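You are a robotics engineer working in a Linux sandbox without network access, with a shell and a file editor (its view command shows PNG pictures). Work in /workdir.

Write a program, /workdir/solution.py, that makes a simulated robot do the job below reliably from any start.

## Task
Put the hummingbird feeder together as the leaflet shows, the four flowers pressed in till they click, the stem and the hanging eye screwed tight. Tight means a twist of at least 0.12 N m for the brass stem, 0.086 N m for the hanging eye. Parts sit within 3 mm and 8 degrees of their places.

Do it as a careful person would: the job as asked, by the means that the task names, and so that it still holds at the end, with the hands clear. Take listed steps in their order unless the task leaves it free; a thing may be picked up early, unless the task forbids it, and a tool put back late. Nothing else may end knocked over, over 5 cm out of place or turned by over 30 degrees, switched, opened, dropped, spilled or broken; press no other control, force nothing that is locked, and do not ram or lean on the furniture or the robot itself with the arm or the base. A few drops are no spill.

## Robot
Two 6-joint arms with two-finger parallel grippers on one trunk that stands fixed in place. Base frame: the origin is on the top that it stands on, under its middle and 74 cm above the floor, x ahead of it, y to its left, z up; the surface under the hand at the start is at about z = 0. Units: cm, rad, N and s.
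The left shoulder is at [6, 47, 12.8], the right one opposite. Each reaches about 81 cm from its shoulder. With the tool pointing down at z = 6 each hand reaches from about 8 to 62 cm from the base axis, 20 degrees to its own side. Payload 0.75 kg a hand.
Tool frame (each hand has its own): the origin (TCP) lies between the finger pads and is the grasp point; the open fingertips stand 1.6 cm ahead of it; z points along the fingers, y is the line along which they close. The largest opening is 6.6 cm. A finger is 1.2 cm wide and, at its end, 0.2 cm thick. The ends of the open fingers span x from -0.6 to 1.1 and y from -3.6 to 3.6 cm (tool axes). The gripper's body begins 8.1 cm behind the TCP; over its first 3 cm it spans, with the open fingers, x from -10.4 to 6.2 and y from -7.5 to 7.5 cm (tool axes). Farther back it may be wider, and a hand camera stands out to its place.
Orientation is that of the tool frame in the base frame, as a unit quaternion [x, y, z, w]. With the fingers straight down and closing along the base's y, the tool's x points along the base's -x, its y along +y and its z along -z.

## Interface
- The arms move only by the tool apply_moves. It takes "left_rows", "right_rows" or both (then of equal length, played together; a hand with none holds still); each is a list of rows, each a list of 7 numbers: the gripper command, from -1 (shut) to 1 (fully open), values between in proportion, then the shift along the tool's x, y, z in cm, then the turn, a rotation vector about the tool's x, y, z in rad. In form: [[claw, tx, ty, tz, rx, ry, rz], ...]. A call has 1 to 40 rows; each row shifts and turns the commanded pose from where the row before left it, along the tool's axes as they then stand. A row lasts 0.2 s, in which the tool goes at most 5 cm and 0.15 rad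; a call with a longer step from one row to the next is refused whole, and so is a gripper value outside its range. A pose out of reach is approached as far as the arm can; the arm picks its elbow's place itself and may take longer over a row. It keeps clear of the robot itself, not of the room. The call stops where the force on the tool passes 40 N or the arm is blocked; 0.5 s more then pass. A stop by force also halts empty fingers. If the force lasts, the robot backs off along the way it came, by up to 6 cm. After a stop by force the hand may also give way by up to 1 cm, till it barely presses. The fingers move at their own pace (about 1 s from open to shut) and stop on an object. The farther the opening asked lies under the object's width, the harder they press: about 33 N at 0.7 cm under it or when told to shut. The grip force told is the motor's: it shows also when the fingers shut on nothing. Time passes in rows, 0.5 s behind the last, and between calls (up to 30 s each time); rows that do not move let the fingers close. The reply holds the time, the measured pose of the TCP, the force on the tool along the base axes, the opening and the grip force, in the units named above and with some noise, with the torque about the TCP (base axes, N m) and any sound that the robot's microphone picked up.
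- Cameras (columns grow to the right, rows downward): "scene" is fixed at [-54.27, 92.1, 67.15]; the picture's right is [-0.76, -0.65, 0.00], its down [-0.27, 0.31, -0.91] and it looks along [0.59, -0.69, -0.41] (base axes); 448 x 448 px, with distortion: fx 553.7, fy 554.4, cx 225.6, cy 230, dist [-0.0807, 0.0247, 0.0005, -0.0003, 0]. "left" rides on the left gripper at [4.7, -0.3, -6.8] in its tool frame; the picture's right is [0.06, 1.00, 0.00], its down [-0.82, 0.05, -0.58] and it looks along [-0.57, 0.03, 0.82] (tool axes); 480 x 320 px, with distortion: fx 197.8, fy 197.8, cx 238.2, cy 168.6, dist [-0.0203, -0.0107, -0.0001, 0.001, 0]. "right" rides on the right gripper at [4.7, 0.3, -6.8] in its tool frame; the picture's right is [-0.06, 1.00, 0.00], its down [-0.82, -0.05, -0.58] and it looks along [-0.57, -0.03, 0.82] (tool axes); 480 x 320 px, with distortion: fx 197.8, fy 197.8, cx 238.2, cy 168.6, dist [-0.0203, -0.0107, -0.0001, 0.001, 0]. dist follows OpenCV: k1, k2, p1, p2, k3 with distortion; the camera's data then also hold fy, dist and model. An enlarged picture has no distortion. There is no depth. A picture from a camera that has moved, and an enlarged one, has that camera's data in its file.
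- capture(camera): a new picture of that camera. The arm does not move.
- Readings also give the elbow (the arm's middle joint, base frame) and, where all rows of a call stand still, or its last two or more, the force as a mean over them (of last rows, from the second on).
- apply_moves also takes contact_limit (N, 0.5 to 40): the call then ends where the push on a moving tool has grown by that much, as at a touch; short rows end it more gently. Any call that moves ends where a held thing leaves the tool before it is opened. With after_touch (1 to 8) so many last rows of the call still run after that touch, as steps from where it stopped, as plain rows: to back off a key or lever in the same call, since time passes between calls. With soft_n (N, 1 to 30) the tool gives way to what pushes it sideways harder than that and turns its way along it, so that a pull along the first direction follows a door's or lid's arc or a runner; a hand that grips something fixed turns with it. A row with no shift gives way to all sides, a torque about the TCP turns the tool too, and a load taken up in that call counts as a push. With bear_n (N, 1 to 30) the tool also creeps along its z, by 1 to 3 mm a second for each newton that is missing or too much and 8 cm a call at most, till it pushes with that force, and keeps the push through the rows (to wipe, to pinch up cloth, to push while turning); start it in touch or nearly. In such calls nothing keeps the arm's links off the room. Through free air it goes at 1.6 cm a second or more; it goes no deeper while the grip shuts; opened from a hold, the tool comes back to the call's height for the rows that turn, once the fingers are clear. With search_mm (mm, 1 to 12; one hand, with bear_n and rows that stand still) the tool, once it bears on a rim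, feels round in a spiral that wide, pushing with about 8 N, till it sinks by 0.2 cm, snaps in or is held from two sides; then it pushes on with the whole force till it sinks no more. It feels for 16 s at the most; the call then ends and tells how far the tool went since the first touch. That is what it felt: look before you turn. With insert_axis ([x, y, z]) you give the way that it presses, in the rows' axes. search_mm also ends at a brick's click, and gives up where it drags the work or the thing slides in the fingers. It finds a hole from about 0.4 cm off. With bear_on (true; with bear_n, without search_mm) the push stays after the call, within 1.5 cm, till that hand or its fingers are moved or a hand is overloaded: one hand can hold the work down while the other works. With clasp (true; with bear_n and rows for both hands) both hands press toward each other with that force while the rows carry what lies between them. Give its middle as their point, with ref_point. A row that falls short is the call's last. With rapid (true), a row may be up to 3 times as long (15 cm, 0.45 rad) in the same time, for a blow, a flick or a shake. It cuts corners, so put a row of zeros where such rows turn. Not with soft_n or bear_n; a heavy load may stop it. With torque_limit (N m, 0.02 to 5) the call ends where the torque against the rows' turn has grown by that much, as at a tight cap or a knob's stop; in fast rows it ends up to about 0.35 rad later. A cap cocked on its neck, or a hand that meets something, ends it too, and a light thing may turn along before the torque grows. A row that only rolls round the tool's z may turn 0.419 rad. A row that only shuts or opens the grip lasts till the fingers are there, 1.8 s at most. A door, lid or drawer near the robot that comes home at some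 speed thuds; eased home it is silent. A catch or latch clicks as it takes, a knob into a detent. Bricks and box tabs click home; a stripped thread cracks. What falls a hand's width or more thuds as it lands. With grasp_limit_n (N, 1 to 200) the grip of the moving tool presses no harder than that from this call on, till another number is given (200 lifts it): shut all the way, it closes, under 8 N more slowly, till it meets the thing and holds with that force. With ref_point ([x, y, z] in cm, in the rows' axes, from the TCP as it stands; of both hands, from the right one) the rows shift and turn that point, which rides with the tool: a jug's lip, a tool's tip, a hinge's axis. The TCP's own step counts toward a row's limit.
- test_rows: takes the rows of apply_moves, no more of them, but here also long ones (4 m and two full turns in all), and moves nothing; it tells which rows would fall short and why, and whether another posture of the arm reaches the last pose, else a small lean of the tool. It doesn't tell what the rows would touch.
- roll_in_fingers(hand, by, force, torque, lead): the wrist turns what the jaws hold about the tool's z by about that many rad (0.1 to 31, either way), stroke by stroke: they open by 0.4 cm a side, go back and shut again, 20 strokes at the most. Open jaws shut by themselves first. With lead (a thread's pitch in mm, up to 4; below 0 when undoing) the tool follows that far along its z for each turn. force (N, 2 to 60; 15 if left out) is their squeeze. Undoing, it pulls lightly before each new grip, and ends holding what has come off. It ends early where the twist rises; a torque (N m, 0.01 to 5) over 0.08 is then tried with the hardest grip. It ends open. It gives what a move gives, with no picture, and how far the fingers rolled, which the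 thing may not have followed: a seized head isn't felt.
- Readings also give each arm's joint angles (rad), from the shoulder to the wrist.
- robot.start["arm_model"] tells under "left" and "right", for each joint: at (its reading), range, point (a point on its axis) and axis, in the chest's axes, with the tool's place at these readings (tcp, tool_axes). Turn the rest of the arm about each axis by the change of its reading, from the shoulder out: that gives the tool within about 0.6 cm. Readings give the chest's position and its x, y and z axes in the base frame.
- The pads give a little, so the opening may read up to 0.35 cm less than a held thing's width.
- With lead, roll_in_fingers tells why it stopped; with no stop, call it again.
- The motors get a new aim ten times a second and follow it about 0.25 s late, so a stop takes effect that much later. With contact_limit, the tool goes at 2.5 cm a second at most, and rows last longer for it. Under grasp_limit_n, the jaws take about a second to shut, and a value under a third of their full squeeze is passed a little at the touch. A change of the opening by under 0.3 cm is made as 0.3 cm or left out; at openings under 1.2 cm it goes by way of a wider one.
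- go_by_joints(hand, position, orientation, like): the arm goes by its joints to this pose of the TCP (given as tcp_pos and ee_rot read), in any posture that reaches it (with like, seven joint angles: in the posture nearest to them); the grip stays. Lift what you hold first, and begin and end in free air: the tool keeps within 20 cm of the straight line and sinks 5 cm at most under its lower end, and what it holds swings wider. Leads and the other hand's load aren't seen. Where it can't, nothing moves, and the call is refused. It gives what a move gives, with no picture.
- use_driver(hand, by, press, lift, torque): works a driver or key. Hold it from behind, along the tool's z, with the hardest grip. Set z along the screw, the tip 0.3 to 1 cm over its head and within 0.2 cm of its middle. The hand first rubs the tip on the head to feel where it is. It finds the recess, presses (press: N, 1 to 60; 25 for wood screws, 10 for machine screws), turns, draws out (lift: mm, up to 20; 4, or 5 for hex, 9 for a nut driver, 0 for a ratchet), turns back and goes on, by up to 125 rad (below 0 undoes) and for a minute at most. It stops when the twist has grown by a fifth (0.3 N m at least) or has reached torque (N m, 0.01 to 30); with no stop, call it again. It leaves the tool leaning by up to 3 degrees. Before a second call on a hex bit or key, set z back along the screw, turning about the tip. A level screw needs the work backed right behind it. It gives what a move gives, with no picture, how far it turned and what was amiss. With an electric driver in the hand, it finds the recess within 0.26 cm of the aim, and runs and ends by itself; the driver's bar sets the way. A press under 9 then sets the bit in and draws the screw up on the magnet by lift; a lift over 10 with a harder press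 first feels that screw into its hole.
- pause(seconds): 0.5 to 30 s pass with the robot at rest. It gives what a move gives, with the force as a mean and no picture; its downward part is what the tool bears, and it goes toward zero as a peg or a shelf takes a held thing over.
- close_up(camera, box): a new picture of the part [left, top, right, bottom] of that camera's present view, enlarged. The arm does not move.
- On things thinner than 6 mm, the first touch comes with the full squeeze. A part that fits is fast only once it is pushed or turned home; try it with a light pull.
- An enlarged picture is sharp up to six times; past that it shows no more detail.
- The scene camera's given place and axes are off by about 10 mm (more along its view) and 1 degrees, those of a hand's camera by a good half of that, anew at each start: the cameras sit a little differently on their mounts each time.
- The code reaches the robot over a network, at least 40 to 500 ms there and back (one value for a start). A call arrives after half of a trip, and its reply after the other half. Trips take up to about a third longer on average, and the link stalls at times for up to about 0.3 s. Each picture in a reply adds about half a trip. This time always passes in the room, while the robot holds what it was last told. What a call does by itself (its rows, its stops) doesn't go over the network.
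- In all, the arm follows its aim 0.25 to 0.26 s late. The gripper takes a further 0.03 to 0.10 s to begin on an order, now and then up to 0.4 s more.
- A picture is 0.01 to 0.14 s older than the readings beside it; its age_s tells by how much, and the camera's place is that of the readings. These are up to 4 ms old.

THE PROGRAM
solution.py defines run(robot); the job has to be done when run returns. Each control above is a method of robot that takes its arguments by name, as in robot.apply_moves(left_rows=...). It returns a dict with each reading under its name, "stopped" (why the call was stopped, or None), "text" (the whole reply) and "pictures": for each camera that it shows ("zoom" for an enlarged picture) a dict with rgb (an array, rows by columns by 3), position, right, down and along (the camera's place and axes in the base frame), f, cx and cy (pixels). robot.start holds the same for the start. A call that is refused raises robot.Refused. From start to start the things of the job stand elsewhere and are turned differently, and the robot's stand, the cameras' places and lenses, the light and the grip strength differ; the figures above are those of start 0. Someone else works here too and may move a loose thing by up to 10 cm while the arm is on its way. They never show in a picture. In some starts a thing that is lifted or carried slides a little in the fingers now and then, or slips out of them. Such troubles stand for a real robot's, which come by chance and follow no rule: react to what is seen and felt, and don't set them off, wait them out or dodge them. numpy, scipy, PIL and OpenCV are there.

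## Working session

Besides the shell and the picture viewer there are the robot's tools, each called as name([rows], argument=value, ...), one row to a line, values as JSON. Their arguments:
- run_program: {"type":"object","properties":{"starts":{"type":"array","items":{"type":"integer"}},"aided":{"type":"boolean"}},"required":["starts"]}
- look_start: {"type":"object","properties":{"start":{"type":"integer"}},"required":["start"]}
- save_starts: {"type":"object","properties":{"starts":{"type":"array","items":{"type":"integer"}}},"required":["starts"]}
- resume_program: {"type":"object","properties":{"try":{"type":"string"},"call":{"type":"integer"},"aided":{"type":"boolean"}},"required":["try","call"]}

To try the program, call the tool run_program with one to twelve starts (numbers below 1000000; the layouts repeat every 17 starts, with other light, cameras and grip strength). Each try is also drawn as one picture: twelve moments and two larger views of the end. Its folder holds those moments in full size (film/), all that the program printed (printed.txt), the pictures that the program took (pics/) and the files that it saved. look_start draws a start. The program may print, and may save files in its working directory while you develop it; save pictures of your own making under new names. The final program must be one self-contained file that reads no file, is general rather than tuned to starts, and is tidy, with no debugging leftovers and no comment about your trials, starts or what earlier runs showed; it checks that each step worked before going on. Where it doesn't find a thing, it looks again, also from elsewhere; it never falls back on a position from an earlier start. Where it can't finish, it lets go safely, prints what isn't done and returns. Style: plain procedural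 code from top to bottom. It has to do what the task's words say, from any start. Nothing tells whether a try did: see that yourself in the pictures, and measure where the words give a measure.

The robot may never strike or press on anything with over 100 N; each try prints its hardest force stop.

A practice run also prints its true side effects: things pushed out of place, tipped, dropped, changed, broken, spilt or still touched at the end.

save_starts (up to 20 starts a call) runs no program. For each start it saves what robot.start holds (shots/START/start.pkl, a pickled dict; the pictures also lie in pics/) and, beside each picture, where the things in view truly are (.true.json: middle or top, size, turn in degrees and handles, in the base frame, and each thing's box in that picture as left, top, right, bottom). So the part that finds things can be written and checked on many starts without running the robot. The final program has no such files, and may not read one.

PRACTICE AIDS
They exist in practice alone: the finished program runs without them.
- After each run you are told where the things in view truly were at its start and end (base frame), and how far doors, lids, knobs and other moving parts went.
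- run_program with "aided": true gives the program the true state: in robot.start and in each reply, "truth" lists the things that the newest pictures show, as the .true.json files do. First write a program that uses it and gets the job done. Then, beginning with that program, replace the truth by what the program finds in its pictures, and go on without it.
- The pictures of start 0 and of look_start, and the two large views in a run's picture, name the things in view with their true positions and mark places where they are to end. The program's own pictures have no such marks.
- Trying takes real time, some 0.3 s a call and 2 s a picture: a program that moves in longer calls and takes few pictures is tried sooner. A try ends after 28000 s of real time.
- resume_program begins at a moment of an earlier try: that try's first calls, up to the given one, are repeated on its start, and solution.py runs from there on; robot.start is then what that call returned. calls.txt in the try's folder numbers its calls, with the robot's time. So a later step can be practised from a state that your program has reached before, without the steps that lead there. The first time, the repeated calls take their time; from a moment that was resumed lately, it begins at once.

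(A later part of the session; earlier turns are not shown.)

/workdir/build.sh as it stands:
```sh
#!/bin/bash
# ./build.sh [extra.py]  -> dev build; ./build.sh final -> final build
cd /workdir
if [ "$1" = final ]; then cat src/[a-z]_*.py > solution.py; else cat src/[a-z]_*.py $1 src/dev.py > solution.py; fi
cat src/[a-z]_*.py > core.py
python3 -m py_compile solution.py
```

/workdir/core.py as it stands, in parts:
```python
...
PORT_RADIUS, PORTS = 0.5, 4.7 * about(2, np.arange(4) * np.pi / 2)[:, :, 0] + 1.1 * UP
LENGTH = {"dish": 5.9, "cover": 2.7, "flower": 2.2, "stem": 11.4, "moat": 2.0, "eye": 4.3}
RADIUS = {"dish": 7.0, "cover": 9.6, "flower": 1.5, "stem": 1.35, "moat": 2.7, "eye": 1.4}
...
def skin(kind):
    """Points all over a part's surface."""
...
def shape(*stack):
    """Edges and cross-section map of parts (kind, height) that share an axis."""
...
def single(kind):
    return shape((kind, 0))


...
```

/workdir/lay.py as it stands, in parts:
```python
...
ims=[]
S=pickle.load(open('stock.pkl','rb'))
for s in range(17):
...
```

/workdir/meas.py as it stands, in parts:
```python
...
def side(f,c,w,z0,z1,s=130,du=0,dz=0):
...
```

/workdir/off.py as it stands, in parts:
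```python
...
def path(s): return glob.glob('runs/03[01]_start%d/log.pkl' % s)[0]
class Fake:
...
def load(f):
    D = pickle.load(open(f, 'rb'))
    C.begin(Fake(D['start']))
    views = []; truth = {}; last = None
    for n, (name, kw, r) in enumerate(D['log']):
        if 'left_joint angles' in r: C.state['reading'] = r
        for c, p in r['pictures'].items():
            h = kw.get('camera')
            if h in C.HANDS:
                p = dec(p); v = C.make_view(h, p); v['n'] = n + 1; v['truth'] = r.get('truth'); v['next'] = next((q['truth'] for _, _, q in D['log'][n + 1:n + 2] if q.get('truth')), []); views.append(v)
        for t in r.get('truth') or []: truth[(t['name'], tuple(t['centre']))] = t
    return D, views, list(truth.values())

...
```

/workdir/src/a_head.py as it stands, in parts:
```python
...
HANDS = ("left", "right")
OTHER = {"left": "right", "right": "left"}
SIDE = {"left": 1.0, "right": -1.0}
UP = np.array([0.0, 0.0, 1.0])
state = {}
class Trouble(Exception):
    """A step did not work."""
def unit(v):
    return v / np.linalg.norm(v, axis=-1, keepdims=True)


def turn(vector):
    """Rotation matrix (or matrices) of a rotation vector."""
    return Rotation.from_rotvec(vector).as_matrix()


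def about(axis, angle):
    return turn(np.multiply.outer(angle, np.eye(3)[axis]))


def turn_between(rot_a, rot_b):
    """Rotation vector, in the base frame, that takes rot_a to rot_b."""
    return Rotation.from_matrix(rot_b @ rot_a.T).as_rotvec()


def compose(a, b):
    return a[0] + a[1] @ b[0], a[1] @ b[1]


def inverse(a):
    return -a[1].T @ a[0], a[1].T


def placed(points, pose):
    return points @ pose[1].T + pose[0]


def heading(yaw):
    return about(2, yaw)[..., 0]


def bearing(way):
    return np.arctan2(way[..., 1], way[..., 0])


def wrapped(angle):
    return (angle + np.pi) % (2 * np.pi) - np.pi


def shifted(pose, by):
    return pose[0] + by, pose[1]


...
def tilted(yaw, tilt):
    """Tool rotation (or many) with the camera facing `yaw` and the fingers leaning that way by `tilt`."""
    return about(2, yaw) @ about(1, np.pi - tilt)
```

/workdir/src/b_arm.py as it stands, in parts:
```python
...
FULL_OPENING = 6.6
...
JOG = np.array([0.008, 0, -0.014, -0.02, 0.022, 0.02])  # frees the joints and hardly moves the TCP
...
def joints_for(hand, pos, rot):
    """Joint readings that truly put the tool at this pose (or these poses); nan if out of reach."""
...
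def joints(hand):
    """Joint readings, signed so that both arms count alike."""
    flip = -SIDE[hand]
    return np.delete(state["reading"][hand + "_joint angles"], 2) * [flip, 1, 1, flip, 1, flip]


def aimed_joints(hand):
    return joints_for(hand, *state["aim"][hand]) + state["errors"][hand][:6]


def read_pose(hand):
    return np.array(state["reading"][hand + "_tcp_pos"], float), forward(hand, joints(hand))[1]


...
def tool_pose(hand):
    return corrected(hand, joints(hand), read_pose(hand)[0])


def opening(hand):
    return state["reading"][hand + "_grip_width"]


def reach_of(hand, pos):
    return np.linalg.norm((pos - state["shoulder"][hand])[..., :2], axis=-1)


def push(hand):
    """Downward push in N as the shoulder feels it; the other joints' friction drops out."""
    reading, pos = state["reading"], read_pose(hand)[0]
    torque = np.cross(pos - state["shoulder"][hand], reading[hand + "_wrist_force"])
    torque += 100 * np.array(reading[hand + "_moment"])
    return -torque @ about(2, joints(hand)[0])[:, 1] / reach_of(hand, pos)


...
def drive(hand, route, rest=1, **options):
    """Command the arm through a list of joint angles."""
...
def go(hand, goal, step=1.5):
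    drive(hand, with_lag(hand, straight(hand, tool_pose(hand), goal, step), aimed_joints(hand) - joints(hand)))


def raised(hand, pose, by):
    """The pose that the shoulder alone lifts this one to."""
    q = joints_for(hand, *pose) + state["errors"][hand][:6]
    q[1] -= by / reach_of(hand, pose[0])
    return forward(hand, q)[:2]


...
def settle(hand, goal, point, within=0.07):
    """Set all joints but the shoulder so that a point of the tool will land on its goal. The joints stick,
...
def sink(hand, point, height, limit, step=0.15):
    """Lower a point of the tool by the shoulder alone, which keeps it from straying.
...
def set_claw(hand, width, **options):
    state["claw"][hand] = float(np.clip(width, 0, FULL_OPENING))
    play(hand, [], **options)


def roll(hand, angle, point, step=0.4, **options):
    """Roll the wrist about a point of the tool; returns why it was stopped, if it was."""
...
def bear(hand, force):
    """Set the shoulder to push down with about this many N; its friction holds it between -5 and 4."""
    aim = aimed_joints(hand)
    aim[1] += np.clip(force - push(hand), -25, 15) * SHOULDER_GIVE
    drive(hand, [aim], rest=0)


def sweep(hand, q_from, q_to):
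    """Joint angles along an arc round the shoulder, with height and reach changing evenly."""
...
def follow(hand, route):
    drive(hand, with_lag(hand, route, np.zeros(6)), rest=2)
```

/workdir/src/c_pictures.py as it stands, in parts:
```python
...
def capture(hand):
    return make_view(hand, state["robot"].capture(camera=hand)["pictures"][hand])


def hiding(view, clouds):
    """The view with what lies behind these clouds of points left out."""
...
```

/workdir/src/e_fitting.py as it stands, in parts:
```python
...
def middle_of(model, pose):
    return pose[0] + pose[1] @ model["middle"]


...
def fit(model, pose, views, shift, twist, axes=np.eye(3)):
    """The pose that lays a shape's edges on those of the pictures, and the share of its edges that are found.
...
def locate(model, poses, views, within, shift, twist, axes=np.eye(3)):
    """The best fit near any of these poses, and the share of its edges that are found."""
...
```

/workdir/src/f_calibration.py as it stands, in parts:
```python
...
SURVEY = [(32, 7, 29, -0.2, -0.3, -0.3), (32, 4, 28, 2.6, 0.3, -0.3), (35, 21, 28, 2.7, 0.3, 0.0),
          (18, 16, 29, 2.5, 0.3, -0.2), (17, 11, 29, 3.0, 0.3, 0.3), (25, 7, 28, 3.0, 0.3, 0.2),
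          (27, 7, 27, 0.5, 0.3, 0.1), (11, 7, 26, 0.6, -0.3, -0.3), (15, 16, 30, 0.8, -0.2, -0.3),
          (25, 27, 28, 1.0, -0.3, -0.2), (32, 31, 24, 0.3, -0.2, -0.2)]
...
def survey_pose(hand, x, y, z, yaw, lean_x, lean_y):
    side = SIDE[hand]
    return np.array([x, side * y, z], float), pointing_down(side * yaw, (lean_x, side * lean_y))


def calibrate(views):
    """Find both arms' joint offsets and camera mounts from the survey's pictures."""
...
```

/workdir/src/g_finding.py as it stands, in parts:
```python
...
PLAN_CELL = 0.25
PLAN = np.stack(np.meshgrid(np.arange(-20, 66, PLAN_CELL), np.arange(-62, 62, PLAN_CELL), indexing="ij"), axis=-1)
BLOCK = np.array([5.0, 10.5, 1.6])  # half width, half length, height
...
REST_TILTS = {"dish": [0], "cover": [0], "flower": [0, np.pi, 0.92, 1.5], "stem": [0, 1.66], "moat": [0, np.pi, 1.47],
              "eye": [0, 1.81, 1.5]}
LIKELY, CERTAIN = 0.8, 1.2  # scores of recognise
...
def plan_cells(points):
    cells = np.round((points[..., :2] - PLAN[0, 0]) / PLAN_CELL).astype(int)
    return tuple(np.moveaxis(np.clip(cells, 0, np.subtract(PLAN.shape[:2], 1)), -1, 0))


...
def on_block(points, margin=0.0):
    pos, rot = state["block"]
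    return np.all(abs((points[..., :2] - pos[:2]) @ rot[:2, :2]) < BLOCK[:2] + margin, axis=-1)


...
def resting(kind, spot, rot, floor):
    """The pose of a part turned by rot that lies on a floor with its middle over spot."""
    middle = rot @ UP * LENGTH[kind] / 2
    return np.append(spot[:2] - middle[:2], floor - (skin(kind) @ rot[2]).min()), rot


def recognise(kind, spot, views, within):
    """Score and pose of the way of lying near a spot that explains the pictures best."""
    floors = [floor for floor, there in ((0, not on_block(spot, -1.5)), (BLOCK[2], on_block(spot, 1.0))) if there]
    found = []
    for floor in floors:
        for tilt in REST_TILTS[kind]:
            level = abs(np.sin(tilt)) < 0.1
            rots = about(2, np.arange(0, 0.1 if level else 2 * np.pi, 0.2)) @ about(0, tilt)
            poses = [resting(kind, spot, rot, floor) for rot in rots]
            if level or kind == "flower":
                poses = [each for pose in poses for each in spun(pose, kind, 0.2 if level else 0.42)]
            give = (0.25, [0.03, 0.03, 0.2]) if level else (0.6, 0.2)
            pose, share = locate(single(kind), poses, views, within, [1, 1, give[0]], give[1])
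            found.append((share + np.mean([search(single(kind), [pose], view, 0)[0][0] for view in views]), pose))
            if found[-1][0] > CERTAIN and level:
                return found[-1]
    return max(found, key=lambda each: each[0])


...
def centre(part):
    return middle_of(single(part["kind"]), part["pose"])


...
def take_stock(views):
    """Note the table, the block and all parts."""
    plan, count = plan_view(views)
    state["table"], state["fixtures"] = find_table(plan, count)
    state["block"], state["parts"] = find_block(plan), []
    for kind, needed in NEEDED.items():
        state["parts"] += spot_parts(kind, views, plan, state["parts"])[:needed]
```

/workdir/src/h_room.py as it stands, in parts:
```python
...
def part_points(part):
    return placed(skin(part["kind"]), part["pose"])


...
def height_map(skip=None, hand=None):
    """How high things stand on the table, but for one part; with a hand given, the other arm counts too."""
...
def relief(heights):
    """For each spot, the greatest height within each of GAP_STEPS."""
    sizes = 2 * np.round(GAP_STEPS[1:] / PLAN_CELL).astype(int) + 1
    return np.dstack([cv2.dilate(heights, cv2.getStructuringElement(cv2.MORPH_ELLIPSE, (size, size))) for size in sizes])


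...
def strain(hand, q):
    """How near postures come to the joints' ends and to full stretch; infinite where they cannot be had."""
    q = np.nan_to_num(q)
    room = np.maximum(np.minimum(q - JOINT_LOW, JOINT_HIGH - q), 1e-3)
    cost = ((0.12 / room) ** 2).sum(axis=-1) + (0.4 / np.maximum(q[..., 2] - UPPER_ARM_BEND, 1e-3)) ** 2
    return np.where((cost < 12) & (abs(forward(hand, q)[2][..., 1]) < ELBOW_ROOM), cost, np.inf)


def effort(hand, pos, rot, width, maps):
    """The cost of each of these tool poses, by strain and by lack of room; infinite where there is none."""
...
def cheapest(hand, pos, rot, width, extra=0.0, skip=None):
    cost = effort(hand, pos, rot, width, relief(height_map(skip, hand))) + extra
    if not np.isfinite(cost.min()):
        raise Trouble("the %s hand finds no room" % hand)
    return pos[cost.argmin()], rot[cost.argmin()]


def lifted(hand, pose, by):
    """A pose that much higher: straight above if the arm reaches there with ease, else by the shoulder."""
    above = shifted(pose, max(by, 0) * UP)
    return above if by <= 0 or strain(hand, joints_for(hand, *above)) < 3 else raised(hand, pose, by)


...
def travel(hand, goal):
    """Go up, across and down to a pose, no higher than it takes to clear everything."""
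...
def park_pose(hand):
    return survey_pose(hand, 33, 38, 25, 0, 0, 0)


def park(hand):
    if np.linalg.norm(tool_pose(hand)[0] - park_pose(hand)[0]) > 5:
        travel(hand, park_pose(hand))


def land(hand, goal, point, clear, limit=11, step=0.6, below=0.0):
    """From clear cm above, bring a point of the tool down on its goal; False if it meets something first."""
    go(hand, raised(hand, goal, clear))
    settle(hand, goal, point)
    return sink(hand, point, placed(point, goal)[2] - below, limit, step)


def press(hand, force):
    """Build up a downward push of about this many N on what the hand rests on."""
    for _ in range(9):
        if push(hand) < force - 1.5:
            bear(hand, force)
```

```bash
cd /workdir && cat > src/i_handling.py <<'E'


# ---------------------------------------------------------------- picking up and putting down

# Where a part is gripped along its axis, how deep between the fingers, its width there, the opening
# to come with, the greatest squeeze, and by how much the fingers may be out of line with its axis.
GRIPS = {"dish": (3.6, 1.2, 1.75, 4.4, 200, 0.46), "cover": (2.2, 0.8, 3.4, 5.6, 200, 0.31),
         "flower": (1.7, 0.5, 2.7, 4.8, 200, 0.48), "stem": (6.6, 1.2, 1.3, 4.0, 200, 0.08),
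         "moat": (1.6, 0.9, 5.33, 6.6, 15, 0.31), "eye": (0.9, 0.55, 1.8, 4.0, 200, 0.08)}
TILTS = np.array([-0.66, -0.55, -0.45, -0.3, -0.15, 0, 0.15, 0.3, 0.45, 0.6, 0.75, 0.87])
YAWS = np.arange(24) * np.pi / 12
TIP, PAD = np.array([0.3, 0, 1.55]), np.array([0.3, 0, 0])
RIGHTS_ITSELF = 0.36  # a part let go at less than this tilt comes to stand
WORK_REACH = 54.0


def tipped(pose):
    return np.arccos(np.clip(pose[1][2, 2], -1, 1))


def grip_poses(kind, pose, yaw, tilt):
    """Tool poses that grip a part, with the fingertips clear of what it lies on."""
    along, depth = GRIPS[kind][:2]
    rot = tilted(yaw, tilt)
    tip = placed(UP * (4.5 if kind == "stem" and tipped(pose) > 0.5 else along), pose) + depth * rot[..., 2]
    tip[..., 2] = np.maximum(tip[..., 2], placed(skin(kind), pose)[:, 2].min() + 0.3 + 0.55 * abs(np.sin(tilt)))
    return tip - rot @ TIP, rot


def best_grip(kind, pose, maps, hovering=None):
    """The grip that holds a part ready for its seat, or else one to set it down in a better way."""
    axis = pose[1][:, 2]
    if 0.25 < tipped(pose) < 2.9:
        yaws = bearing(axis) + np.array([0, np.pi])
    else:
        yaws = bearing(pose[1][:, 0]) + np.pi / 8 * np.array([-1, 1, 7, 9]) if kind == "eye" else YAWS
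    yaws, tilts = (each.ravel() for each in np.meshgrid(yaws, TILTS))
    skew = wrapped(np.arctan2(heading(yaws) @ axis, axis[2]) + tilts)
    righting = np.clip(skew, TILTS[0], TILTS[-1])
    left = abs(skew - righting)
    gains = left < (1.75 if tipped(pose) > 2.5 else RIGHTS_ITSELF)
    pos, rot = grip_poses(kind, pose, yaws, tilts)
    grips = []
    for hand in HANDS:
        ready = (abs(skew) <= GRIPS[kind][5]) & (reach_of(hand, state["site"]) < WORK_REACH)
        cost = effort(hand, pos, rot, GRIPS[kind][3], maps)
        cost += np.where(ready, 8 * skew ** 2, np.where(gains, 8 + 4 * left, 18) + tilts ** 2)
        cost += 0.3 * np.sin(yaws - bearing(pose[0] - state["shoulder"][hand])) ** 2
        if hand == hovering:
            cost += 0.7 * np.linalg.norm(turn_between(tool_pose(hand)[1], rot), axis=1) - 1.5
        best = cost.argmin()
        grips.append({"cost": cost[best], "hand": hand, "yaw": yaws[best], "tilt": tilts[best], "ready": ready[best],
                      "putting tilt": np.where(gains, righting, tilts)[best]})
    return min(grips, key=lambda grip: grip["cost"])


def identify(hand, part):
    """Look down at a part and note how it lies."""
    score, pose = recognise(part["kind"], centre(part), [capture(hand)], 2.0)
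    if score < LIKELY:
        raise Trouble("the %s is not where it was" % part["kind"])
    note_pose(part, pose)


def note_pose(part, pose):
    part["pose"] = pose
    lowest = part_points(part)[:, 2].min()
    part["pose"] = shifted(pose, UP * (min(floors_at(centre(part)), key=lambda floor: abs(floor - lowest)) - lowest))


def sight_loose(view, part):
    """Where this picture shows a part whose pose is nearly known."""
    pose, share = locate(single(part["kind"]), [part["pose"]], [view], 0.8, [0.5, 0.5, 0.25], [0.03, 0.03, 0.1])
    if share < 0.2:
        raise Trouble("the %s is not where it was" % part["kind"])
    return pose


def sight_held(view, part):
    """Where this picture shows a held part; the holding hand's own picture also updates its place in the fingers."""
    kind, hand, tool = part["kind"], part["hand"], tool_pose(part["hand"])
    if abs(opening(hand) - GRIPS[kind][2]) > 0.6:
        raise Trouble("the %s is not in the fingers" % kind)
    own = view["hand"] == hand
    pivots = np.arange(-3, 4) * 0.04 if own and kind in ("stem", "cover", "dish") else [0]
    poses = [compose(tool, compose((slid * UP + TIP - about(1, pivot) @ TIP, about(1, pivot)), part["held"]))
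             for slid in (0, 0.5) for pivot in pivots]
    give = ([0.3, 0.15, 0.25], [0.03, 0.04, 0.15]) if own else ([1, 1, 0.6], [0.03, 0.03, 0.15])
    pose, share = locate(single(kind), poses, [view], 0.7 if own else 2.0, *give, tool[1])
    if share < 0.2:
        raise Trouble("the %s does not sit in the fingers as it should" % kind)
    if own:
        part["held"] = compose(inverse(tool), pose)
    return pose


def take(part):
    """Pick up a part; returns the hand and whether it holds the part ready for its seat."""
    kind, hand, looked_from = part["kind"], None, None
    width, wide, squeeze = GRIPS[kind][2:5]
    for _ in range(6):
        grip = best_grip(kind, part["pose"], relief(height_map(part)), hand)
        if not np.isfinite(grip["cost"]):
            raise Trouble("no hand can get at the %s" % kind)
        goal = grip_poses(kind, part["pose"], grip["yaw"], grip["tilt"])
        if grip["hand"] == hand and np.linalg.norm(placed(-5 * UP, goal) - placed(-5 * UP, looked_from)) < 2 \
                and np.linalg.norm(turn_between(goal[1], looked_from[1])) < 0.4:
            break
        hand, looked_from = grip["hand"], goal
        park(OTHER[hand])
        set_claw(hand, wide)
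        travel(hand, lifted(hand, goal, part_points(part)[:, 2].max() + 3.5 - placed(TIP, goal)[2]))
        identify(hand, part)
    else:
        raise Trouble("the pictures disagree on how the %s lies" % kind)
    go(hand, raised(hand, goal, 2.5))
    seen = sight_loose(capture(hand), part)
    goal = grip_poses(kind, seen, grip["yaw"], grip["tilt"])
    settle(hand, goal, TIP, 0.1)
    if not sink(hand, TIP, placed(TIP, goal)[2], 11, 0.6) and placed(TIP, tool_pose(hand))[2] > placed(TIP, goal)[2] + 0.5:
        raise Trouble("the fingers came down on something beside the %s" % kind)
    set_claw(hand, 0, grasp_limit_n=squeeze)
    held = compose(inverse(tool_pose(hand)), seen)
    held = shifted(held, [0, -placed(GRIPS[kind][0] * UP, held)[1], 0])
    if abs(opening(hand) - width) > 0.6:
        raise Trouble("the fingers missed the %s" % kind)
    part.update({"hand": hand, "held": held, "putting tilt": grip["putting tilt"]})
    go(hand, lifted(hand, tool_pose(hand), 4))
    sight_held(capture(hand), part)
    return hand, grip["ready"]


def skew_of(part):
    """The tilt of the tool at which the held part is upright."""
    axis = part["held"][1][:, 2]
    return np.arctan2(-axis[0], -axis[2])


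def let_go(hand, part):
    """Open the fingers and draw them back from a part that has been set down."""
    part["pose"] = compose(tool_pose(hand), part.pop("held"))
    set_claw(hand, GRIPS[part["kind"]][3])
    withdraw(hand)


def withdraw(hand):
    pos, rot = tool_pose(hand)
    go(hand, lifted(hand, (pos - 4 * abs(rot[2, 0]) * rot[:, 2], rot), 4))


def lying_after(kind, pose):
    """How a part comes to rest when it is let go in this pose."""
    tilt = 0 if tipped(pose) < RIGHTS_ITSELF else np.pi if tipped(pose) > 2.5 else next(t for t in REST_TILTS[kind] if 0 < t < 3)
    rot = about(2, bearing(pose[1][:, 2]) + np.pi / 2) @ about(0, tilt) if tilt else about(2, bearing(pose[1][:, 0]))
    return resting(kind, middle_of(single(kind), pose), rot, 0)


def put_down(hand, part, spots):
    """Set the held part down on the best of these spots, turned so that it is easy to take again."""
    kind, (foot, held_rot) = part["kind"], part["held"]
    maps = relief(height_map(hand=hand))
    tilt = skew_of(part) if abs(skew_of(part) - part["putting tilt"]) < 0.1 else part["putting tilt"]
    options = []
    for rot in tilted(YAWS, tilt):
        pos = spots + resting(kind, np.zeros(3), rot @ held_rot, 0)[0] - rot @ foot
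        cost = effort(hand, pos + 0.15 * UP, np.broadcast_to(rot, (len(pos), 3, 3)), GRIPS[kind][3], maps)
        cost += 0.03 * np.linalg.norm(pos - tool_pose(hand)[0], axis=1) + 0.002 * (reach_of(hand, spots) - 38) ** 2
        if reach_of(hand, state["site"]) >= WORK_REACH:
            cost += np.maximum(reach_of(OTHER[hand], spots) - 52, 0)
        options += [(cost[i], (pos[i], rot)) for i in np.argsort(cost)[:4] if np.isfinite(cost[i])]
    if not options:
        raise Trouble("there is no room to set the %s down" % kind)
    options.sort(key=lambda option: option[0])
    if tipped(compose(options[0][1], part["held"])) > RIGHTS_ITSELF:
        options = [(cost + best_grip(kind, lying_after(kind, compose(goal, part["held"])), maps)["cost"], goal) for cost, goal in options]
    goal = min(options, key=lambda option: option[0])[1]
    travel(hand, lifted(hand, goal, 4))
    go(hand, raised(hand, goal, 1.8))
    sight_held(capture(hand), part)
    settle(hand, goal, TIP, 0.3)
    sink(hand, TIP, placed(TIP, goal)[2] - 1.0, 9, 0.3)
    let_go(hand, part)
    part["pose"] = lying_after(kind, part["pose"])


def put_aside(hand, part):
    """Set the held part down on open table, away from where the feeder is built."""
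    size = max(RADIUS[part["kind"]], LENGTH[part["kind"]] / 2)
    room = distance_transform_edt((height_map() < 0) & state["table"], sampling=PLAN_CELL)[::10, ::10]
    spots = np.pad(PLAN[::10, ::10], ((0, 0), (0, 0), (0, 1)))
    room = np.minimum(room, np.linalg.norm(spots - state["site"], axis=2) - RADIUS["cover"])
    room[(reach_of(hand, spots) > 56) | (reach_of(hand, spots) < 20)] = 0
    put_down(hand, part, spots[room > max(min(room.max() - 2, size + 4), size + 1)])


def loose(kind):
    return [part for part in state["parts"] if part["kind"] == kind and "seat" not in part]


def fetch(kind):
    """Get a part of this kind into a hand, ready for its seat; it is turned over on the table as often as that takes."""
    if not loose(kind):
        raise Trouble("no %s is to be seen" % kind)
    part = min(loose(kind), key=lambda part: best_grip(kind, part["pose"], relief(height_map(part)))["cost"])
    for _ in range(6):
        hand, ready = take(part)
        if ready and abs(skew_of(part)) < GRIPS[kind][5] + 0.1:
            return hand, part
        put_aside(hand, part)
    raise Trouble("the %s does not come to lie so that it can be fitted" % kind)
E
cat > src/j_assembly.py <<'E'


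# ---------------------------------------------------------------- putting the feeder together

SEAT = {"dish": 0.0, "cover": 2.1, "flower": 2.3, "stem": 4.8, "moat": 13.3, "eye": 15.3}  # height of each part's foot
# Heights of a part's foot where it meets its seat if it is out of line, and where it has surely gone in.
ENTRY = {"cover": (3.8, 2.7), "flower": (3.2, 2.85), "stem": (5.9, 5.62), "moat": (16.2, 15.3), "eye": (16.2, 16.1)}
PITCH = 0.1
# For each screw: the wrist's stroke, the twist that ends it, and the turns from entry to seat.
SCREWS = {"stem": (4.6, 0.065, 6), "eye": (np.pi, 0.1, 7)}
MISSES = [(0, 0), (0, 0), (0.15, 0), (-0.15, 0), (0, 0.15), (0, -0.15), (0.3, 0), (-0.3, 0)]


def fitted(kind=None):
    return [part for part in state["parts"] if "seat" in part and kind in (None, part["kind"])]


def note_feeder(pose):
    state["feeder"] = pose[0] * [1, 1, 0], about(2, bearing(pose[1][:, 0]))
    state["site"] = state["feeder"][0]
    for part in fitted():
        part["pose"] = compose(state["feeder"], part["seat"])


def note_fitted(part, spot):
    """From now on the part goes with the feeder, its foot on this spot of it."""
    part["seat"] = spot, about(2, bearing(part["pose"][1][:, 0]) - bearing(state["feeder"][1][:, 0]))
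    note_feeder(state["feeder"])


def sight_feeder(view, within=1.5):
    """Where this picture shows the feeder, as far as it is built."""
    stack = [(kind, round(part["seat"][0][2], 1)) for kind in ("cover", "dish", "stem", "moat") for part in fitted(kind)]
    held = [compose(tool_pose(part["hand"]), part["held"]) + (part["kind"],) for part in state["parts"] if "held" in part]
    view = hiding(view, [placed(skin(kind), (pos, rot)) for pos, rot, kind in held] + list(map(part_points, fitted("flower"))))
    poses = [compose(state["feeder"], (np.zeros(3), rot)) for rot in about(2, np.arange(-6, 7) * 0.12 * bool(fitted("cover")))]
    give = [1, 1, 0.5], [0.03, 0.03, 0.1]
    pose, share = fit(shape(*stack), locate(shape(*stack), poses, [view], within, *give)[0], [view], *give)
    if share < 0.2:
        raise Trouble("the feeder is not where it was")
    note_feeder(pose)
    return pose


def watch(hand):
    """Set a hand so that its camera sees the feeder from the side."""
    yaws, heights = (each.ravel() for each in np.meshgrid(YAWS, [9, 13, 17]))
    pos = state["site"] - 20 * heading(yaws) + np.outer(heights, UP)
    set_claw(hand, FULL_OPENING)
    travel(hand, cheapest(hand, pos, tilted(yaws, 0.35), FULL_OPENING, 0.1 * heights + np.cos(yaws + SIDE[hand] * np.pi / 2) * -1))


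def aim(hand, part, entry, viewer):
    """The tool pose that sets the held part on a spot of the feeder, in line with it; both are taken from one picture."""
    view = capture(viewer)
    seen, feeder = sight_held(view, part), sight_feeder(view)
    tool, foot = tool_pose(hand), part["held"][0]
    rot = turn(np.cross(seen[1][:, 2], feeder[1][:, 2])) @ tool[1]
    return placed(foot, tool) + placed(entry, feeder) - seen[0] - rot @ foot, rot


def enter(hand, part, spot, yaws, viewer):
    """Bring the held part down till it has gone into its seat, above a spot of the feeder."""
    kind = part["kind"]
    top, inside = ENTRY[kind]
    entry, rot = spot + top * UP, tilted(yaws, skew_of(part))
    pos = placed(entry, state["feeder"]) - rot @ part["held"][0]
    extra = strain(hand, joints_for(hand, pos + 2 * UP, rot))
    pos, rot = cheapest(hand, pos, rot, GRIPS[kind][3], extra, fitted("stem")[0] if kind in ("moat", "eye") else None)
    aside = (RADIUS[kind] + 1) * unit(rot[:, 0] * [1, 1, 0]) + 1.8 * UP if viewer == hand else 3.6 * UP
    travel(hand, lifted(hand, (pos + aside * [1, 1, 0], rot), aside[2] + 1))
    for miss in MISSES:
        go(hand, (pos + aside, rot))
        if viewer != hand:
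            sight_held(capture(hand), part)
        pos, rot = aim(hand, part, entry, viewer)
        goal = pos + about(2, bearing(rot[:, 0]))[:, :2] @ miss, rot
        foot = part["held"][0]
        land(hand, goal, foot, 2.6 if kind == "cover" else 1.2, 10, 0.25, top - inside + 0.25)
        sunk = placed(foot, goal)[2] - placed(foot, tool_pose(hand))[2]
        off = aim(hand, part, entry, viewer)[0] - tool_pose(hand)[0]
        if sunk > top - inside:
            return
        go(hand, raised(hand, goal, aside[2]))
    raise Trouble("the %s does not go into its seat" % kind)


def choose_site():
    """The spot for the feeder that both arms reach best, with as few small parts in the way as may be."""
    dish = loose("dish")[0]
    spots = np.vstack([np.pad(PLAN[::2, ::2].reshape(-1, 2), ((0, 0), (0, 1))), dish["pose"][0] * [1, 1, 0]])
    cost = sum(0.12 * np.maximum(reach_of(hand, spots) - 48, 0) ** 2 for hand in HANDS)
    cost[-1] -= 2
    for mask, room in ((state["fixtures"] > 0, 12.8), (on_block(PLAN), 7.8), (~state["table"], 10)):
        cost += 50 * np.maximum(room - distance_transform_edt(~mask, sampling=PLAN_CELL)[plan_cells(spots)], 0)
    for peg in placed(PEGS, state["block"]):
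        cost += 50 * np.maximum(12 - np.linalg.norm((spots - peg)[:, :2], axis=1), 0)
    for part in state["parts"]:
        distance = np.linalg.norm((spots - centre(part))[:, :2], axis=1)
        if part["kind"] == "cover":
            cost += 50 * np.maximum(RADIUS["cover"] + RADIUS["dish"] + 1 - distance, 0)
        elif part is not dish:
            cost += distance < in_the_way(part)
    return spots[cost.argmin()]


def in_the_way(part):
    """How near to the feeder's middle a loose part is under the cover or too close to it for the fingers."""
    return RADIUS["cover"] + RADIUS[part["kind"]] + 1


def set_dish():
    if not loose("dish"):
        raise Trouble("no dish is to be seen")
    dish = loose("dish")[0]
    state["site"] = site = choose_site()
    for part in state["parts"]:
        if part["kind"] in ("flower", "moat", "eye") and np.linalg.norm((centre(part) - site)[:2]) < in_the_way(part):
            put_aside(take(part)[0], part)
    if np.linalg.norm((centre(dish) - site)[:2]) > 0.5:
        put_down(take(dish)[0], dish, site[None])
    state["feeder"] = dish["pose"]
    note_fitted(dish, np.zeros(3))


def fit_cover():
    hand, cover = fetch("cover")
    watch(OTHER[hand])
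    spoke = tilted(YAWS, skew_of(cover)) @ cover["held"][1] @ heading(np.pi / 4)
    enter(hand, cover, np.zeros(3), YAWS[np.cos(4 * (bearing(spoke) - 1.1)) > 0.4], OTHER[hand])
    foot = cover["held"][0]
    sink(hand, foot, placed(foot, tool_pose(hand))[2] - 1.2, 10, 0.2)
    let_go(hand, cover)
    state["feeder"] = state["feeder"][0], cover["pose"][1]
    note_fitted(cover, SEAT["cover"] * UP)
    sight_feeder(capture(hand))


def clicked():
    return any("snap" in line or "click" in line for line in state["heard"])


def press_home(hand, force):
    """Push down harder and harder, up to this many N, till there is a click."""
    state["heard"].clear()
    for _ in range(20):
        if clicked() or push(hand) > force:
            break
        bear(hand, push(hand) + 6)
    return clicked()


def fit_flower():
    hand, flower = fetch("flower")
    taken = [part["seat"][0] for part in fitted("flower")]
    port = max((port * [1, 1, 0] for port in PORTS if all(np.linalg.norm((port - spot)[:2]) > 1 for spot in taken)),
               key=lambda port: -reach_of(hand, placed(port, state["feeder"])))
    state["heard"].clear()
    enter(hand, flower, port, YAWS, hand)
    home = clicked() or press_home(hand, 24)
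    let_go(hand, flower)
    note_fitted(flower, port + SEAT["flower"] * UP)
    sight_feeder(capture(hand))
    if not home:
        raise Trouble("a flower did not click")


def hold_feeder(hand):
    """Press on the cover with shut fingers, between two flowers and leaning away from the stem."""
    gap, turned = (each.ravel() for each in np.meshgrid(np.pi / 4 + np.arange(4) * np.pi / 2, np.arange(-4, 5) * 0.15))
    spots = placed(5.6 * heading(gap) + (SEAT["cover"] + 1.05) * UP, state["feeder"])
    rot, point = tilted(gap + bearing(state["feeder"][1][:, 0]) + turned, -0.66), TIP - [0.55, 0, 0]
    pos, rot = cheapest(hand, spots - rot @ point + 0.6 * UP, rot, 0, 2 * turned ** 2)
    set_claw(hand, 0)
    travel(hand, (pos + 4 * UP, rot))
    if land(hand, (pos - 0.6 * UP, rot), point, 1.5, 15, 0.25, 1.5):
        raise Trouble("the %s hand does not meet the cover" % hand)


def wound_back(hand, kind):
    """The yaw from which a whole stroke can be made."""
    return bearing(state["site"] - state["shoulder"][hand]) + SCREWS[kind][0] / 2


def regrip(hand, part, yaw):
    """Look where a part stands on its thread and take hold of it afresh; returns the height of its foot."""
    kind = part["kind"]
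    along, depth, _, wide = GRIPS[kind][:4]
    goal = grip_poses(kind, part["pose"], yaw, 0.0)
    go(hand, raised(hand, goal, 0.8))
    view = capture(hand)
    feeder = sight_feeder(view)
    goal = grip_poses(kind, compose(feeder, part["seat"]), yaw, 0.0)
    settle(hand, goal, TIP, 0.1)
    sink(hand, TIP, placed(TIP, goal)[2], 11, 0.3)
    set_claw(hand, 0)


def screw_down(hand, part):
    """Turn the part that the hand has set on its thread, stroke by stroke, till it is seated."""
    kind = part["kind"]
    stroke, twist, turns = SCREWS[kind]
    turned, yaw = 0.0, bearing(-tool_pose(hand)[1][:, 0])
    while turned < turns + 3:
        press(hand, 7)
        before = joints(hand)[5]
        stopped = roll(hand, stroke, PAD, 0.14, torque_limit=twist)
        angle = joints(hand)[5] - before
        turned += angle / (2 * np.pi)
        part["seat"] = UP * max(SEAT[kind] + PITCH * (turns - turned), SEAT[kind]), part["seat"][1] @ about(2, -angle)
        set_claw(hand, GRIPS[kind][3])
        if stopped and turned > turns - 1.5:
            return
        roll(hand, -angle, PAD)
        if stopped:
            press(OTHER[hand], 15)
        regrip(hand, part, yaw)
    raise Trouble("the %s does not come to its seat" % kind)


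def start_thread(kind):
    """Set the stem or the eye on its thread, with the other hand holding the feeder down."""
    hand, part = fetch(kind)
    enter(hand, part, np.zeros(3), np.array([wound_back(hand, kind)]), hand)
    part["pose"] = compose(tool_pose(hand), part.pop("held"))
    note_fitted(part, UP * (SEAT[kind] + PITCH * SCREWS[kind][2]))
    hold_feeder(OTHER[hand])
    return hand, part


def tighten_stem(hand):
    """The shaft is too thin for the full twist, so take the eight-sided foot from the side and swing round it."""
    point, outward = TIP + [0.55, 0, 0], bearing(state["site"] - state["shoulder"][hand])

    def at_foot(yaw):
        return foot - tilted(yaw, 0.68) @ point, tilted(yaw, 0.68)

    foot = state["site"] + (SEAT["stem"] + 0.5) * UP
    set_claw(hand, 4.6)
    pos, rot = at_foot(outward + 0.5)
    go(hand, lifted(hand, tool_pose(hand), 8))
    travel(hand, (pos - 12 * rot[:, 2], rot))
    press(OTHER[hand], 22)
    go(hand, (pos - 3 * rot[:, 2], rot))
    foot = placed((SEAT["stem"] + 0.5) * UP, sight_feeder(capture(hand)))
    go(hand, at_foot(outward + 0.5))
    settle(hand, at_foot(outward + 0.5), point, 0.1)
    set_claw(hand, 0, grasp_limit_n=200)
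    lag, on_flats = aimed_joints(hand) - joints(hand), 0
    for yaw in outward + np.arange(0.4, -0.65, -0.1):
        drive(hand, [joints_for(hand, *at_foot(yaw + ahead)) + lag for ahead in (0.05, 0)], rest=2)
        on_flats += bool(on_flats or opening(hand) < 2.59)
        if on_flats > 4:
            break
    set_claw(hand, 4.6)
    pos, rot = tool_pose(hand)
    go(hand, (pos - 12 * rot[:, 2], rot))


def release_feeder(hand):
    withdraw(hand)
    park(hand)


def fit_stem():
    hand, stem = start_thread("stem")
    screw_down(hand, stem)
    tighten_stem(hand)
    release_feeder(OTHER[hand])


def fit_moat():
    hand, moat = fetch("moat")
    enter(hand, moat, np.zeros(3), YAWS, hand)
    foot = moat["held"][0]
    go(hand, shifted(tool_pose(hand), -1.0 * UP))
    sink(hand, foot, SEAT["moat"] - 1, 9, 0.25)
    let_go(hand, moat)
    note_fitted(moat, SEAT["moat"] * UP)
    sight_feeder(capture(hand))


def tighten_eye(hand, eye):
    press(OTHER[hand], 22)
    yaw = bearing(eye["pose"][1][:, 0]) - np.pi / 8
    yaw = wound_back(hand, "eye") + wrapped(2 * (yaw - wound_back(hand, "eye"))) / 2
    regrip(hand, eye, yaw)
    twists = []
    for _ in range(14):
        roll(hand, 0.09, PAD, 0.05, rest=2)
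        twists.append(state["reading"][hand + "_moment"][2])
        if len(twists) > 2 and np.mean(twists[-3:]) > 0.22:
            break
    set_claw(hand, GRIPS["eye"][3])


def fit_eye():
    hand, eye = start_thread("eye")
    screw_down(hand, eye)
    note_feeder(state["feeder"])
    tighten_eye(hand, eye)
    withdraw(hand)
    release_feeder(OTHER[hand])
E
cat > src/z_run.py <<'E'


# ---------------------------------------------------------------- the job

def begin(robot):
    start = robot.start
    state.clear()
    state.update(robot=robot, reading=start, wood={}, tips={}, heard=[], errors={hand: np.zeros(12) for hand in HANDS},
                 claw=dict.fromkeys(HANDS, FULL_OPENING), trail={hand: -JOG / 4 for hand in HANDS})
    state["shoulder"] = {hand: np.add(start["arm_model"][hand]["point"][1], start["chest position"]) for hand in HANDS}
    state["aim"] = {hand: read_pose(hand) for hand in HANDS}


def fly(hand, goal):
    follow(hand, sweep(hand, joints(hand), joints_for(hand, *goal)))


def survey():
    views = []
    for hand in HANDS:
        fly(hand, park_pose(hand))
    for hand in HANDS:
        for pose in SURVEY:
            fly(hand, survey_pose(hand, *pose))
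            views.append(capture(hand))
        fly(hand, park_pose(hand))
    return views


def run(robot):
    begin(robot)
    views = survey()
    calibrate(views)
    take_stock(views)
    for step in (set_dish, fit_cover, fit_flower, fit_flower, fit_flower, fit_flower, fit_stem, fit_moat, fit_eye):
        step()
    for hand in HANDS:
        park(hand)
E
python3 - <<'E'
f='/workdir/src/g_finding.py'; s=open(f).read()
a='''    floors = [floor for floor, there in ((0, not on_block(spot, -1.5)), (BLOCK[2], on_block(spot, 1.0))) if there]
    found = []
    for floor in floors:
'''
b='''    found = []
    for floor in floors_at(spot):
'''
assert a in s; s=s.replace(a,b)
a='''def recognise('''
b='''def floors_at(spot):
    """The heights of what a part near this spot may lie on."""
    return [floor for floor, there in ((0, not on_block(spot, -1.5)), (BLOCK[2], on_block(spot, 1.0))) if there]


def recognise('''
s=s.replace(a,b,1)
open(f,'w').write(s)
E
./build.sh && cat > p1.py <<'E'
from off import *
import time
S=pickle.load(open('stock.pkl','rb'))
for s in map(int,sys.argv[1:]) if len(sys.argv)>1 else range(17):
    D=pickle.load(open(path(s),'rb')); C.begin(Fake(D['start'])); C.state['reading']=[r for _,_,r in D['log'] if 'left_joint angles' in r][-1]
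    C.state.update(S[s]); t0=time.time()
    C.state['site']=site=C.choose_site()
    w=[]
    for p in C.state['parts']:
        g=C.best_grip(p['kind'],p['pose'],C.relief(C.height_map(p)))
        way=p['kind'] in('flower','moat','eye') and np.linalg.norm((C.centre(p)-site)[:2])<C.in_the_way(p)
        w.append('%s%s%.0f:%s%.0f,t%.2f%s'%('*'*int(way),p['kind'][0],np.degrees(C.tipped(p['pose'])),g['hand'][0].upper(),g['cost'],g['tilt'],'' if g['ready'] else '>%.2f'%g['putting tilt']))
    print(s,site[:2],'%.1fs'%(time.time()-t0),' '.join(w).replace(',t0.00',''))
E
python3 p1.py
```

```text
0 [18.  2.] 0.8s c1:L8,t-0.45>-0.45 d1:L0 *m180:Linf,t-0.66>0.87 s0:R0 f179:R16,t0.87>-0.66 f0:R0 f1:R1 *f1:R0 e95:R11,t0.87>-0.66
1 [18.  0.] 0.7s c0:L8,t-0.55>-0.55 d0:R0 m1:R0 s0:R9,t-0.66>-0.66 f0:R1,t-0.30 f0:R1 f1:R1,t-0.30 f0:R5,t-0.45 e101:R19>0.00
2 [18.  0.] 0.7s c1:L8,t-0.45>-0.45 d1:L0 m1:R1,t-0.15 s0:R8,t-0.45>-0.45 f0:R11,t0.87>0.87 f0:R1,t-0.30 f180:R16,t-0.66>0.87 f45:R1,t0.60 e101:Linf,t-0.66>0.87
3 [19.   0.5] 0.7s c0:L10,t0.87>0.87 d1:L0 m1:R12,t0.87>0.87 s1:R8,t-0.30>-0.30 f0:R13,t0.87>0.87 f0:R12,t0.75>0.75 f0:R1,t-0.15 f0:R1,t-0.30 e100:R20,t-0.15>-0.15
4 [19.5  0. ] 0.7s c0:L9,t-0.66>-0.66 d1:L0 m1:R1,t0.15 s0:R8,t-0.30>-0.30 f1:L4,t-0.45 f1:R5,t-0.45 *f0:L0 f40:R1,t0.60 e92:Linf,t-0.66>0.87
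5 [18.  0.] 0.7s c0:L10,t0.87>0.87 d0:L0 m1:L1,t-0.15 s0:R8,t-0.30>-0.30 f1:R1,t-0.15 f0:R0 f1:L3,t-0.45 f47:R1,t0.60 e103:Linf,t-0.66>0.87
6 [19.   0.5] 0.8s c0:L4,t-0.30 d1:L0 m1:R1,t0.15 s1:R8,t-0.30>-0.29 f1:R1,t0.15 f0:L1,t0.15 f0:R0,t-0.15 f0:L2,t0.30 e96:Linf,t-0.66>0.87
7 [18.  0.] 1.0s c0:L9,t-0.66>-0.66 d0:L0 *m180:Linf,t-0.66>0.87 s0:R8,t-0.30>-0.30 f0:L0 f1:R0,t-0.15 f1:R0 f56:Linf,t-0.66 e100:R18>0.00
8 [22.03  2.58] 1.0s c0:L9,t-0.66>-0.66 d0:L0 m1:L1 s0:R8,t-0.30>-0.29 f1:L0 f1:R1 f1:R0 f1:R14,t0.87>0.87 e1:Linf,t-0.66>-0.66
9 [18.  0.] 1.1s c0:L2,t-0.30 d2:L0 m1:R2,t0.30 s0:R0 f0:L1,t0.15 f0:R10,t-0.66>-0.66 f0:R3,t-0.45 *f0:L0 e97:Linf,t-0.66>0.87
10 [18.  0.] 1.1s c0:L8,t-0.55>-0.55 d1:L0 m0:L1,t-0.15 s0:R3 f0:R1,t-0.30 f1:R0 f0:R2,t-0.45 *f0:R0 *e107:R15,t-0.66>0.87
11 [18.  1.] 1.1s c0:L8,t-0.55>-0.55 d0:L0 m1:L0,t-0.15 s0:R3 f179:R16,t-0.66>0.87 f0:R1,t-0.15 f0:L3,t0.45 f0:R0 e102:Linf,t-0.66>0.87
12 [18.  0.] 1.0s c0:L8,t-0.55>-0.55 d2:L0 m1:R0 s0:R3 f0:R0 *f1:L0 f0:L0,t-0.15 *f1:L0 e96:Linf,t-0.66>0.87
13 [18.  0.] 1.1s c1:L8,t-0.45>-0.46 d0:R0 m1:R9,t-0.66>-0.64 s1:R9,t-0.55>-0.55 f0:R0 f0:R0 f0:R1,t-0.15 f0:R1,t-0.30 e103:R19,t-0.45>-0.45
14 [17.5  3. ] 0.7s c0:L9,t-0.66>-0.66 d1:L0 m1:R1 s0:R3 f0:R9,t-0.66>-0.65 f1:R0,t-0.15 f0:R3,t-0.45 *f81:Linf,t-0.66>0.75 *e1:Linf,t-0.66>-0.66
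15 [21.5  0.5] 0.7s c0:L9,t-0.66>-0.66 d1:L0 m1:R1 s1:R8,t-0.30>-0.30 f0:R0 f0:R1,t-0.30 f0:R1,t-0.15 f49:R1,t0.75 *e99:L19>0.00
16 [18.  -0.5] 0.7s c0:L9,t0.87>0.87 d0:L0 m179:Linf,t-0.66>0.87 s0:R9,t-0.66>-0.66 f1:R11,t0.87>0.87 f0:L1,t-0.15 f0:R10,t0.87>0.87 f0:R9,t-0.66>-0.66 e78:Linf,t-0.66>0.69
```

```bash
cd /workdir && cat design.py | head -60; grep -il "wall" runs/*/*.txt | head; ls runs | head -50 | tr '\n' ' '; ls runs/030_start0; grep -h "stopped" runs/*/printed.txt | sort | uniq -c | sort -rn | head -20
```

```text
from core import *
np.set_printoptions(precision=2, suppress=True, linewidth=200)
state.update(errors={h:np.zeros(12) for h in HANDS},shoulder={h:np.array([6,47*SIDE[h],12.8]) for h in HANDS})
rng=np.random.default_rng(1)
CP=np.array([4.7,0,-6.8]); CR=np.array([[0,1,0],[-.82,0,-.575],[-.575,0,.82]]).T
K=np.array([[197.8,0,240],[0,197.8,165],[0,0,1]])
mask=np.zeros((320,480),np.uint8)
for f in finger_points(6.6):
    f=f[f[:,2]>-6.5]; c=(f-CP)@CR; c=c[c[:,2]>1.2]; px=(c@K.T); px=px[:,:2]/px[:,2:]
    cv2.fillConvexPoly(mask,cv2.convexHull(px.round().astype(np.int32)),1)
mask=cv2.dilate(mask,np.ones((21,21))); mask[:10]=1;mask[-10:]=1;mask[:,:10]=1;mask[:,-10:]=1
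gx,gy=np.meshgrid(np.arange(-10,53,2.),np.arange(-46,47,2.),indexing='ij'); cells=np.stack([gx,gy,gx*0+1],-1)
W=((np.hypot(gx-6,47-abs(gy))>13)&(np.hypot(gx,gy)>7)&(np.hypot(gx-6,47-abs(gy))<64))*1.0
def see(pose,P):
    cp=pose[0]+pose[1]@CP; cr=pose[1]@CR; d=P-cp; c=d@cr@K.T; px=c[...,:2]/np.maximum(c[...,2:],.1)
    u=np.clip(px[...,0].astype(int),0,479);v=np.clip(px[...,1].astype(int),0,319)
    return (mask[v,u]==0)&(c[...,2]>1)&(-d[...,2]>0.62*np.linalg.norm(d,axis=-1)),px
hp=np.array([[0,0,1.6],[0,3.6,1.6],[0,-3.6,1.6],[-11.3,0,-9],[6.3,0,-7.3],[0,7.5,-7.6],[0,-7.5,-7.6]])
LM=np.array([[25,30,1],[30,35,1],[20,33,1],[24,-15,1.6],[24,-25,1.6],[38,-12,1.5],[14,-18,1.5],[35,4,1.5],[22,4,3]],float)
def jac(pose,q):
    ok,px=see(pose,LM); cp=pose[0]+pose[1]@CP; cr=pose[1]@CR; J=np.zeros((len(LM),2,12+2*len(LM)))
    def pr(e,L):
        p,R=true_cameras('left',q,cp,cr,e); c=(L-p)@R@K.T; return c[:,:2]/c[:,2:]
    for k in range(12): J[:,:,k]=(pr(np.eye(12)[k]*ERROR_SPREAD[k]*.01,LM)-px)/.01
    for k in range(2):
        d=(pr(np.zeros(12),LM+np.eye(3)[k]*.01)-px)/.01
        for i in range(len(LM)): J[i,:,12+2*i+k]=d[i]
    return J,ok
cands=[]
while len(cands)<2500:
    c=np.array([rng.integers(8,37),rng.integers(3,36),rng.integers(22,31),rng.integers(-31,32)/10,rng.integers(-3,4)/10,rng.integers(-3,4)/10])
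    pose=survey_pose('left',*c); q=joints_for('left',*pose)
    if np.isnan(q).any() or (q<JOINT_LOW+.15).any() or (q>JOINT_HIGH-.12).any() or q[2]<.7 or abs(q[3])>.6: continue
    pts=pose[0]+hp@pose[1].T
    if forward('left',q)[2][1]>49 or (pts[:,0]>31+pts[:,2]/2)[pts[:,2]<30].any() or np.hypot(pts[:,0],pts[:,1]).min()<10: continue
    ok=see(pose,cells)[0]; Is=[]
    for m in (1,-1):
        LM0=LM.copy(); LM[:,1]*=m; J,o=jac(pose,q); LM[:]=LM0; J=J[o].reshape(-1,J.shape[-1]); Is.append(J.T@J/1.0)
    cands.append((c,q,ok*1.0+ok[:,::-1],np.array(Is)))
I0=np.diag([100]+[1]*11+[.01]*2*len(LM)).astype(float)
tips=FINGERTIP*[[1,-1,1],[1,1,1]]
def tp(e): c=(tips-CP-e[6:9])@turn(e[9:])@CR@K.T; return (c[:,:2]/c[:,2:]).ravel()
Jt=np.array([(tp(np.eye(12)[k]*ERROR_SPREAD[k]*.01)-tp(np.zeros(12)))/.01 for k in range(12)]).T/.4; I0[:12,:12]+=Jt.T@Jt
imp=np.array([0,45,30,20,20,5,0,0,0,10,10,10])*ERROR_SPREAD
def value(cov,I):
    C=np.linalg.inv(I+I0); return (W*(1-0.5**cov)).sum()/W.sum()*10-np.sqrt((np.einsum('kii->ki',C)[:,:12]*imp**2).sum(1)).sum()*4
sel=[]
for it in range(33):
    if len(sel)==11: sel.pop(0)
    cov=sum([cands[i][2] for i in sel],0*W); I=sum([cands[i][3] for i in sel],0*cands[0][3])
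    sel.append(int(np.argmax([value(cov+c[2],I+c[3]) for c in cands])))
cov=sum(cands[i][2] for i in sel); I=sum(cands[i][3] for i in sel)
print(np.sqrt(np.einsum('kii->ki',np.linalg.inv(I+I0))[:,:12])*ERROR_SPREAD*np.r_[[1000]*6,[10]*3,[1000]*3])
for r in (cov*W)[::-2,::-1][:,:24]: print(''.join('%x'%min(15,v) for v in r.astype(int)))
import itertools
Q=np.array([joints_for('left',*park_pose('left'))]+[cands[i][1] for i in sel]); Dm=(abs(Q[:,None]-Q)*[2,1,1,1,1,1]).sum(-1)
o=list(range(12))
for _ in range(20000):
    i,j=sorted(rng.integers(1,12,2)); n=o[:i]+o[i:j+1][::-1]+o[j+1:]
    L=lambda o:Dm[o,o[1:]+[0]].sum()
002_start1 003_start10 004_start10 004_start7 005_start7 006_start10 007_start10 007_start6 007_start8 008_start8 009_start10 009_start16 009_start6 010_start8 011_start8 012_start8 013_start8 014_start8 015_start8 016_start8 017_start8 018_start10 019_start8 020_start8 021_start8 022_start8 023_start8 024_start10 025_start8 026_start8 027_start8 028_start8 029_start8 030_start0 030_start1 030_start2 030_start3 030_start4 030_start5 030_start6 030_start7 030_start8 031_start10 031_start11 031_start12 031_start13 031_start14 031_start15 031_start16 031_start9 calls.txt
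film
film.png
log.pkl
pics
printed.txt
solution.py
      1 stopped stopped in row 7 (right hand): the arm was blocked (upper arm on something outside); the commanded pose is now the measured one
      1 stopped stopped in row 5 (right hand): the arm was blocked; the commanded pose is now the measured one
      1 stopped stopped in row 4 (right hand): the force on the tool passed its limit at 40 N (the readings are from after the stop); the commanded pose is now the measured one
      1 stopped stopped in row 4 (right hand): the arm was blocked; the commanded pose is now the measured one
      1 stopped stopped in row 3 (right hand): the arm was blocked (upper arm on something outside); the commanded pose is now the measured one
      1 dict_keys(['stopped', 'text', 'taken', 'truth', 'pictures'])
      1 dict_keys(['stopped', 'text', 'clock', 'left_tcp_pos', 'left_ee_rot', 'left_wrist_force', 'left_moment', 'left_grip_width', 'left_grasp_force', 'left_joint angles', 'left_elbow', 'right_tcp_pos', 'right_ee_rot', 'right_wrist_force', 'right_moment', 'right_grip_width', 'right_grasp_force', 'right_joint angles', 'right_elbow', 'chest position', 'chest axes', 'truth', 'pictures', 'arm_model'])
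      1 dict_keys(['stopped', 'text', 'clock', 'left_tcp_pos', 'left_ee_rot', 'left_wrist_force', 'left_moment', 'left_grip_width', 'left_grasp_force', 'left_joint angles', 'left_elbow', 'right_tcp_pos', 'right_ee_rot', 'right_wrist_force', 'right_moment', 'right_grip_width', 'right_grasp_force', 'right_joint angles', 'right_elbow', "left joints allow a turn about the tool's z of", 'chest position', 'chest axes', 'truth', 'pictures']) dict_keys([]) 1.288104772567749
      1    [88] stopped: stopped in row 3 (right hand): it sank and bears again, or is held from two sides; the commanded pose is now the measured one
      1    [60] stopped: the arm has no room for the strokes
      1    [54] stopped: stopped in row 3 (right hand): the held thing left the tool; the commanded pose is now the measured one
      1    [18] stopped: stopped in row 3 (right hand): the torque grew by the amount asked; the commanded pose is now the measured one
      1    [13] stopped: the arm has no room for the strokes
      1    [122] stopped: stopped in row 8 (right hand): the torque grew by the amount asked; the commanded pose is now the measured one
      1    [10] stopped: the arm has no room for the strokes
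      1      right joints allow a turn about the tool's z of: [4.538, -1.571] | stopped in row 3 (right hand): the held thing left the tool; the commanded pose is now the measured one
      1      right joints allow a turn about the tool's z of: [2.618, -3.491] | the right tool went since the first touch: [0.31, -0.02, -0.92] | stopped in row 3 (right hand): it sank and bears again, or is held from two sides; the commanded pose is now the measured one
      1      right hand out of reach, approached as far as the arm can: row 2 (row 2: joint 6 at its end (1 is at the shoulder); short by 0.0 cm and 0.087 rad) | right joints allow a turn about the tool's z of: [6.109, 0.0] | stopped in row 3 (right hand): the torque grew by the amount asked; the commanded pose is now the measured one
      1      fingers rolled: 3.526 | strokes: 5 | stopped: the arm has no room for the strokes
      1      fingers rolled: 2.758 | strokes: 6 | stopped: the arm has no room for the strokes
```

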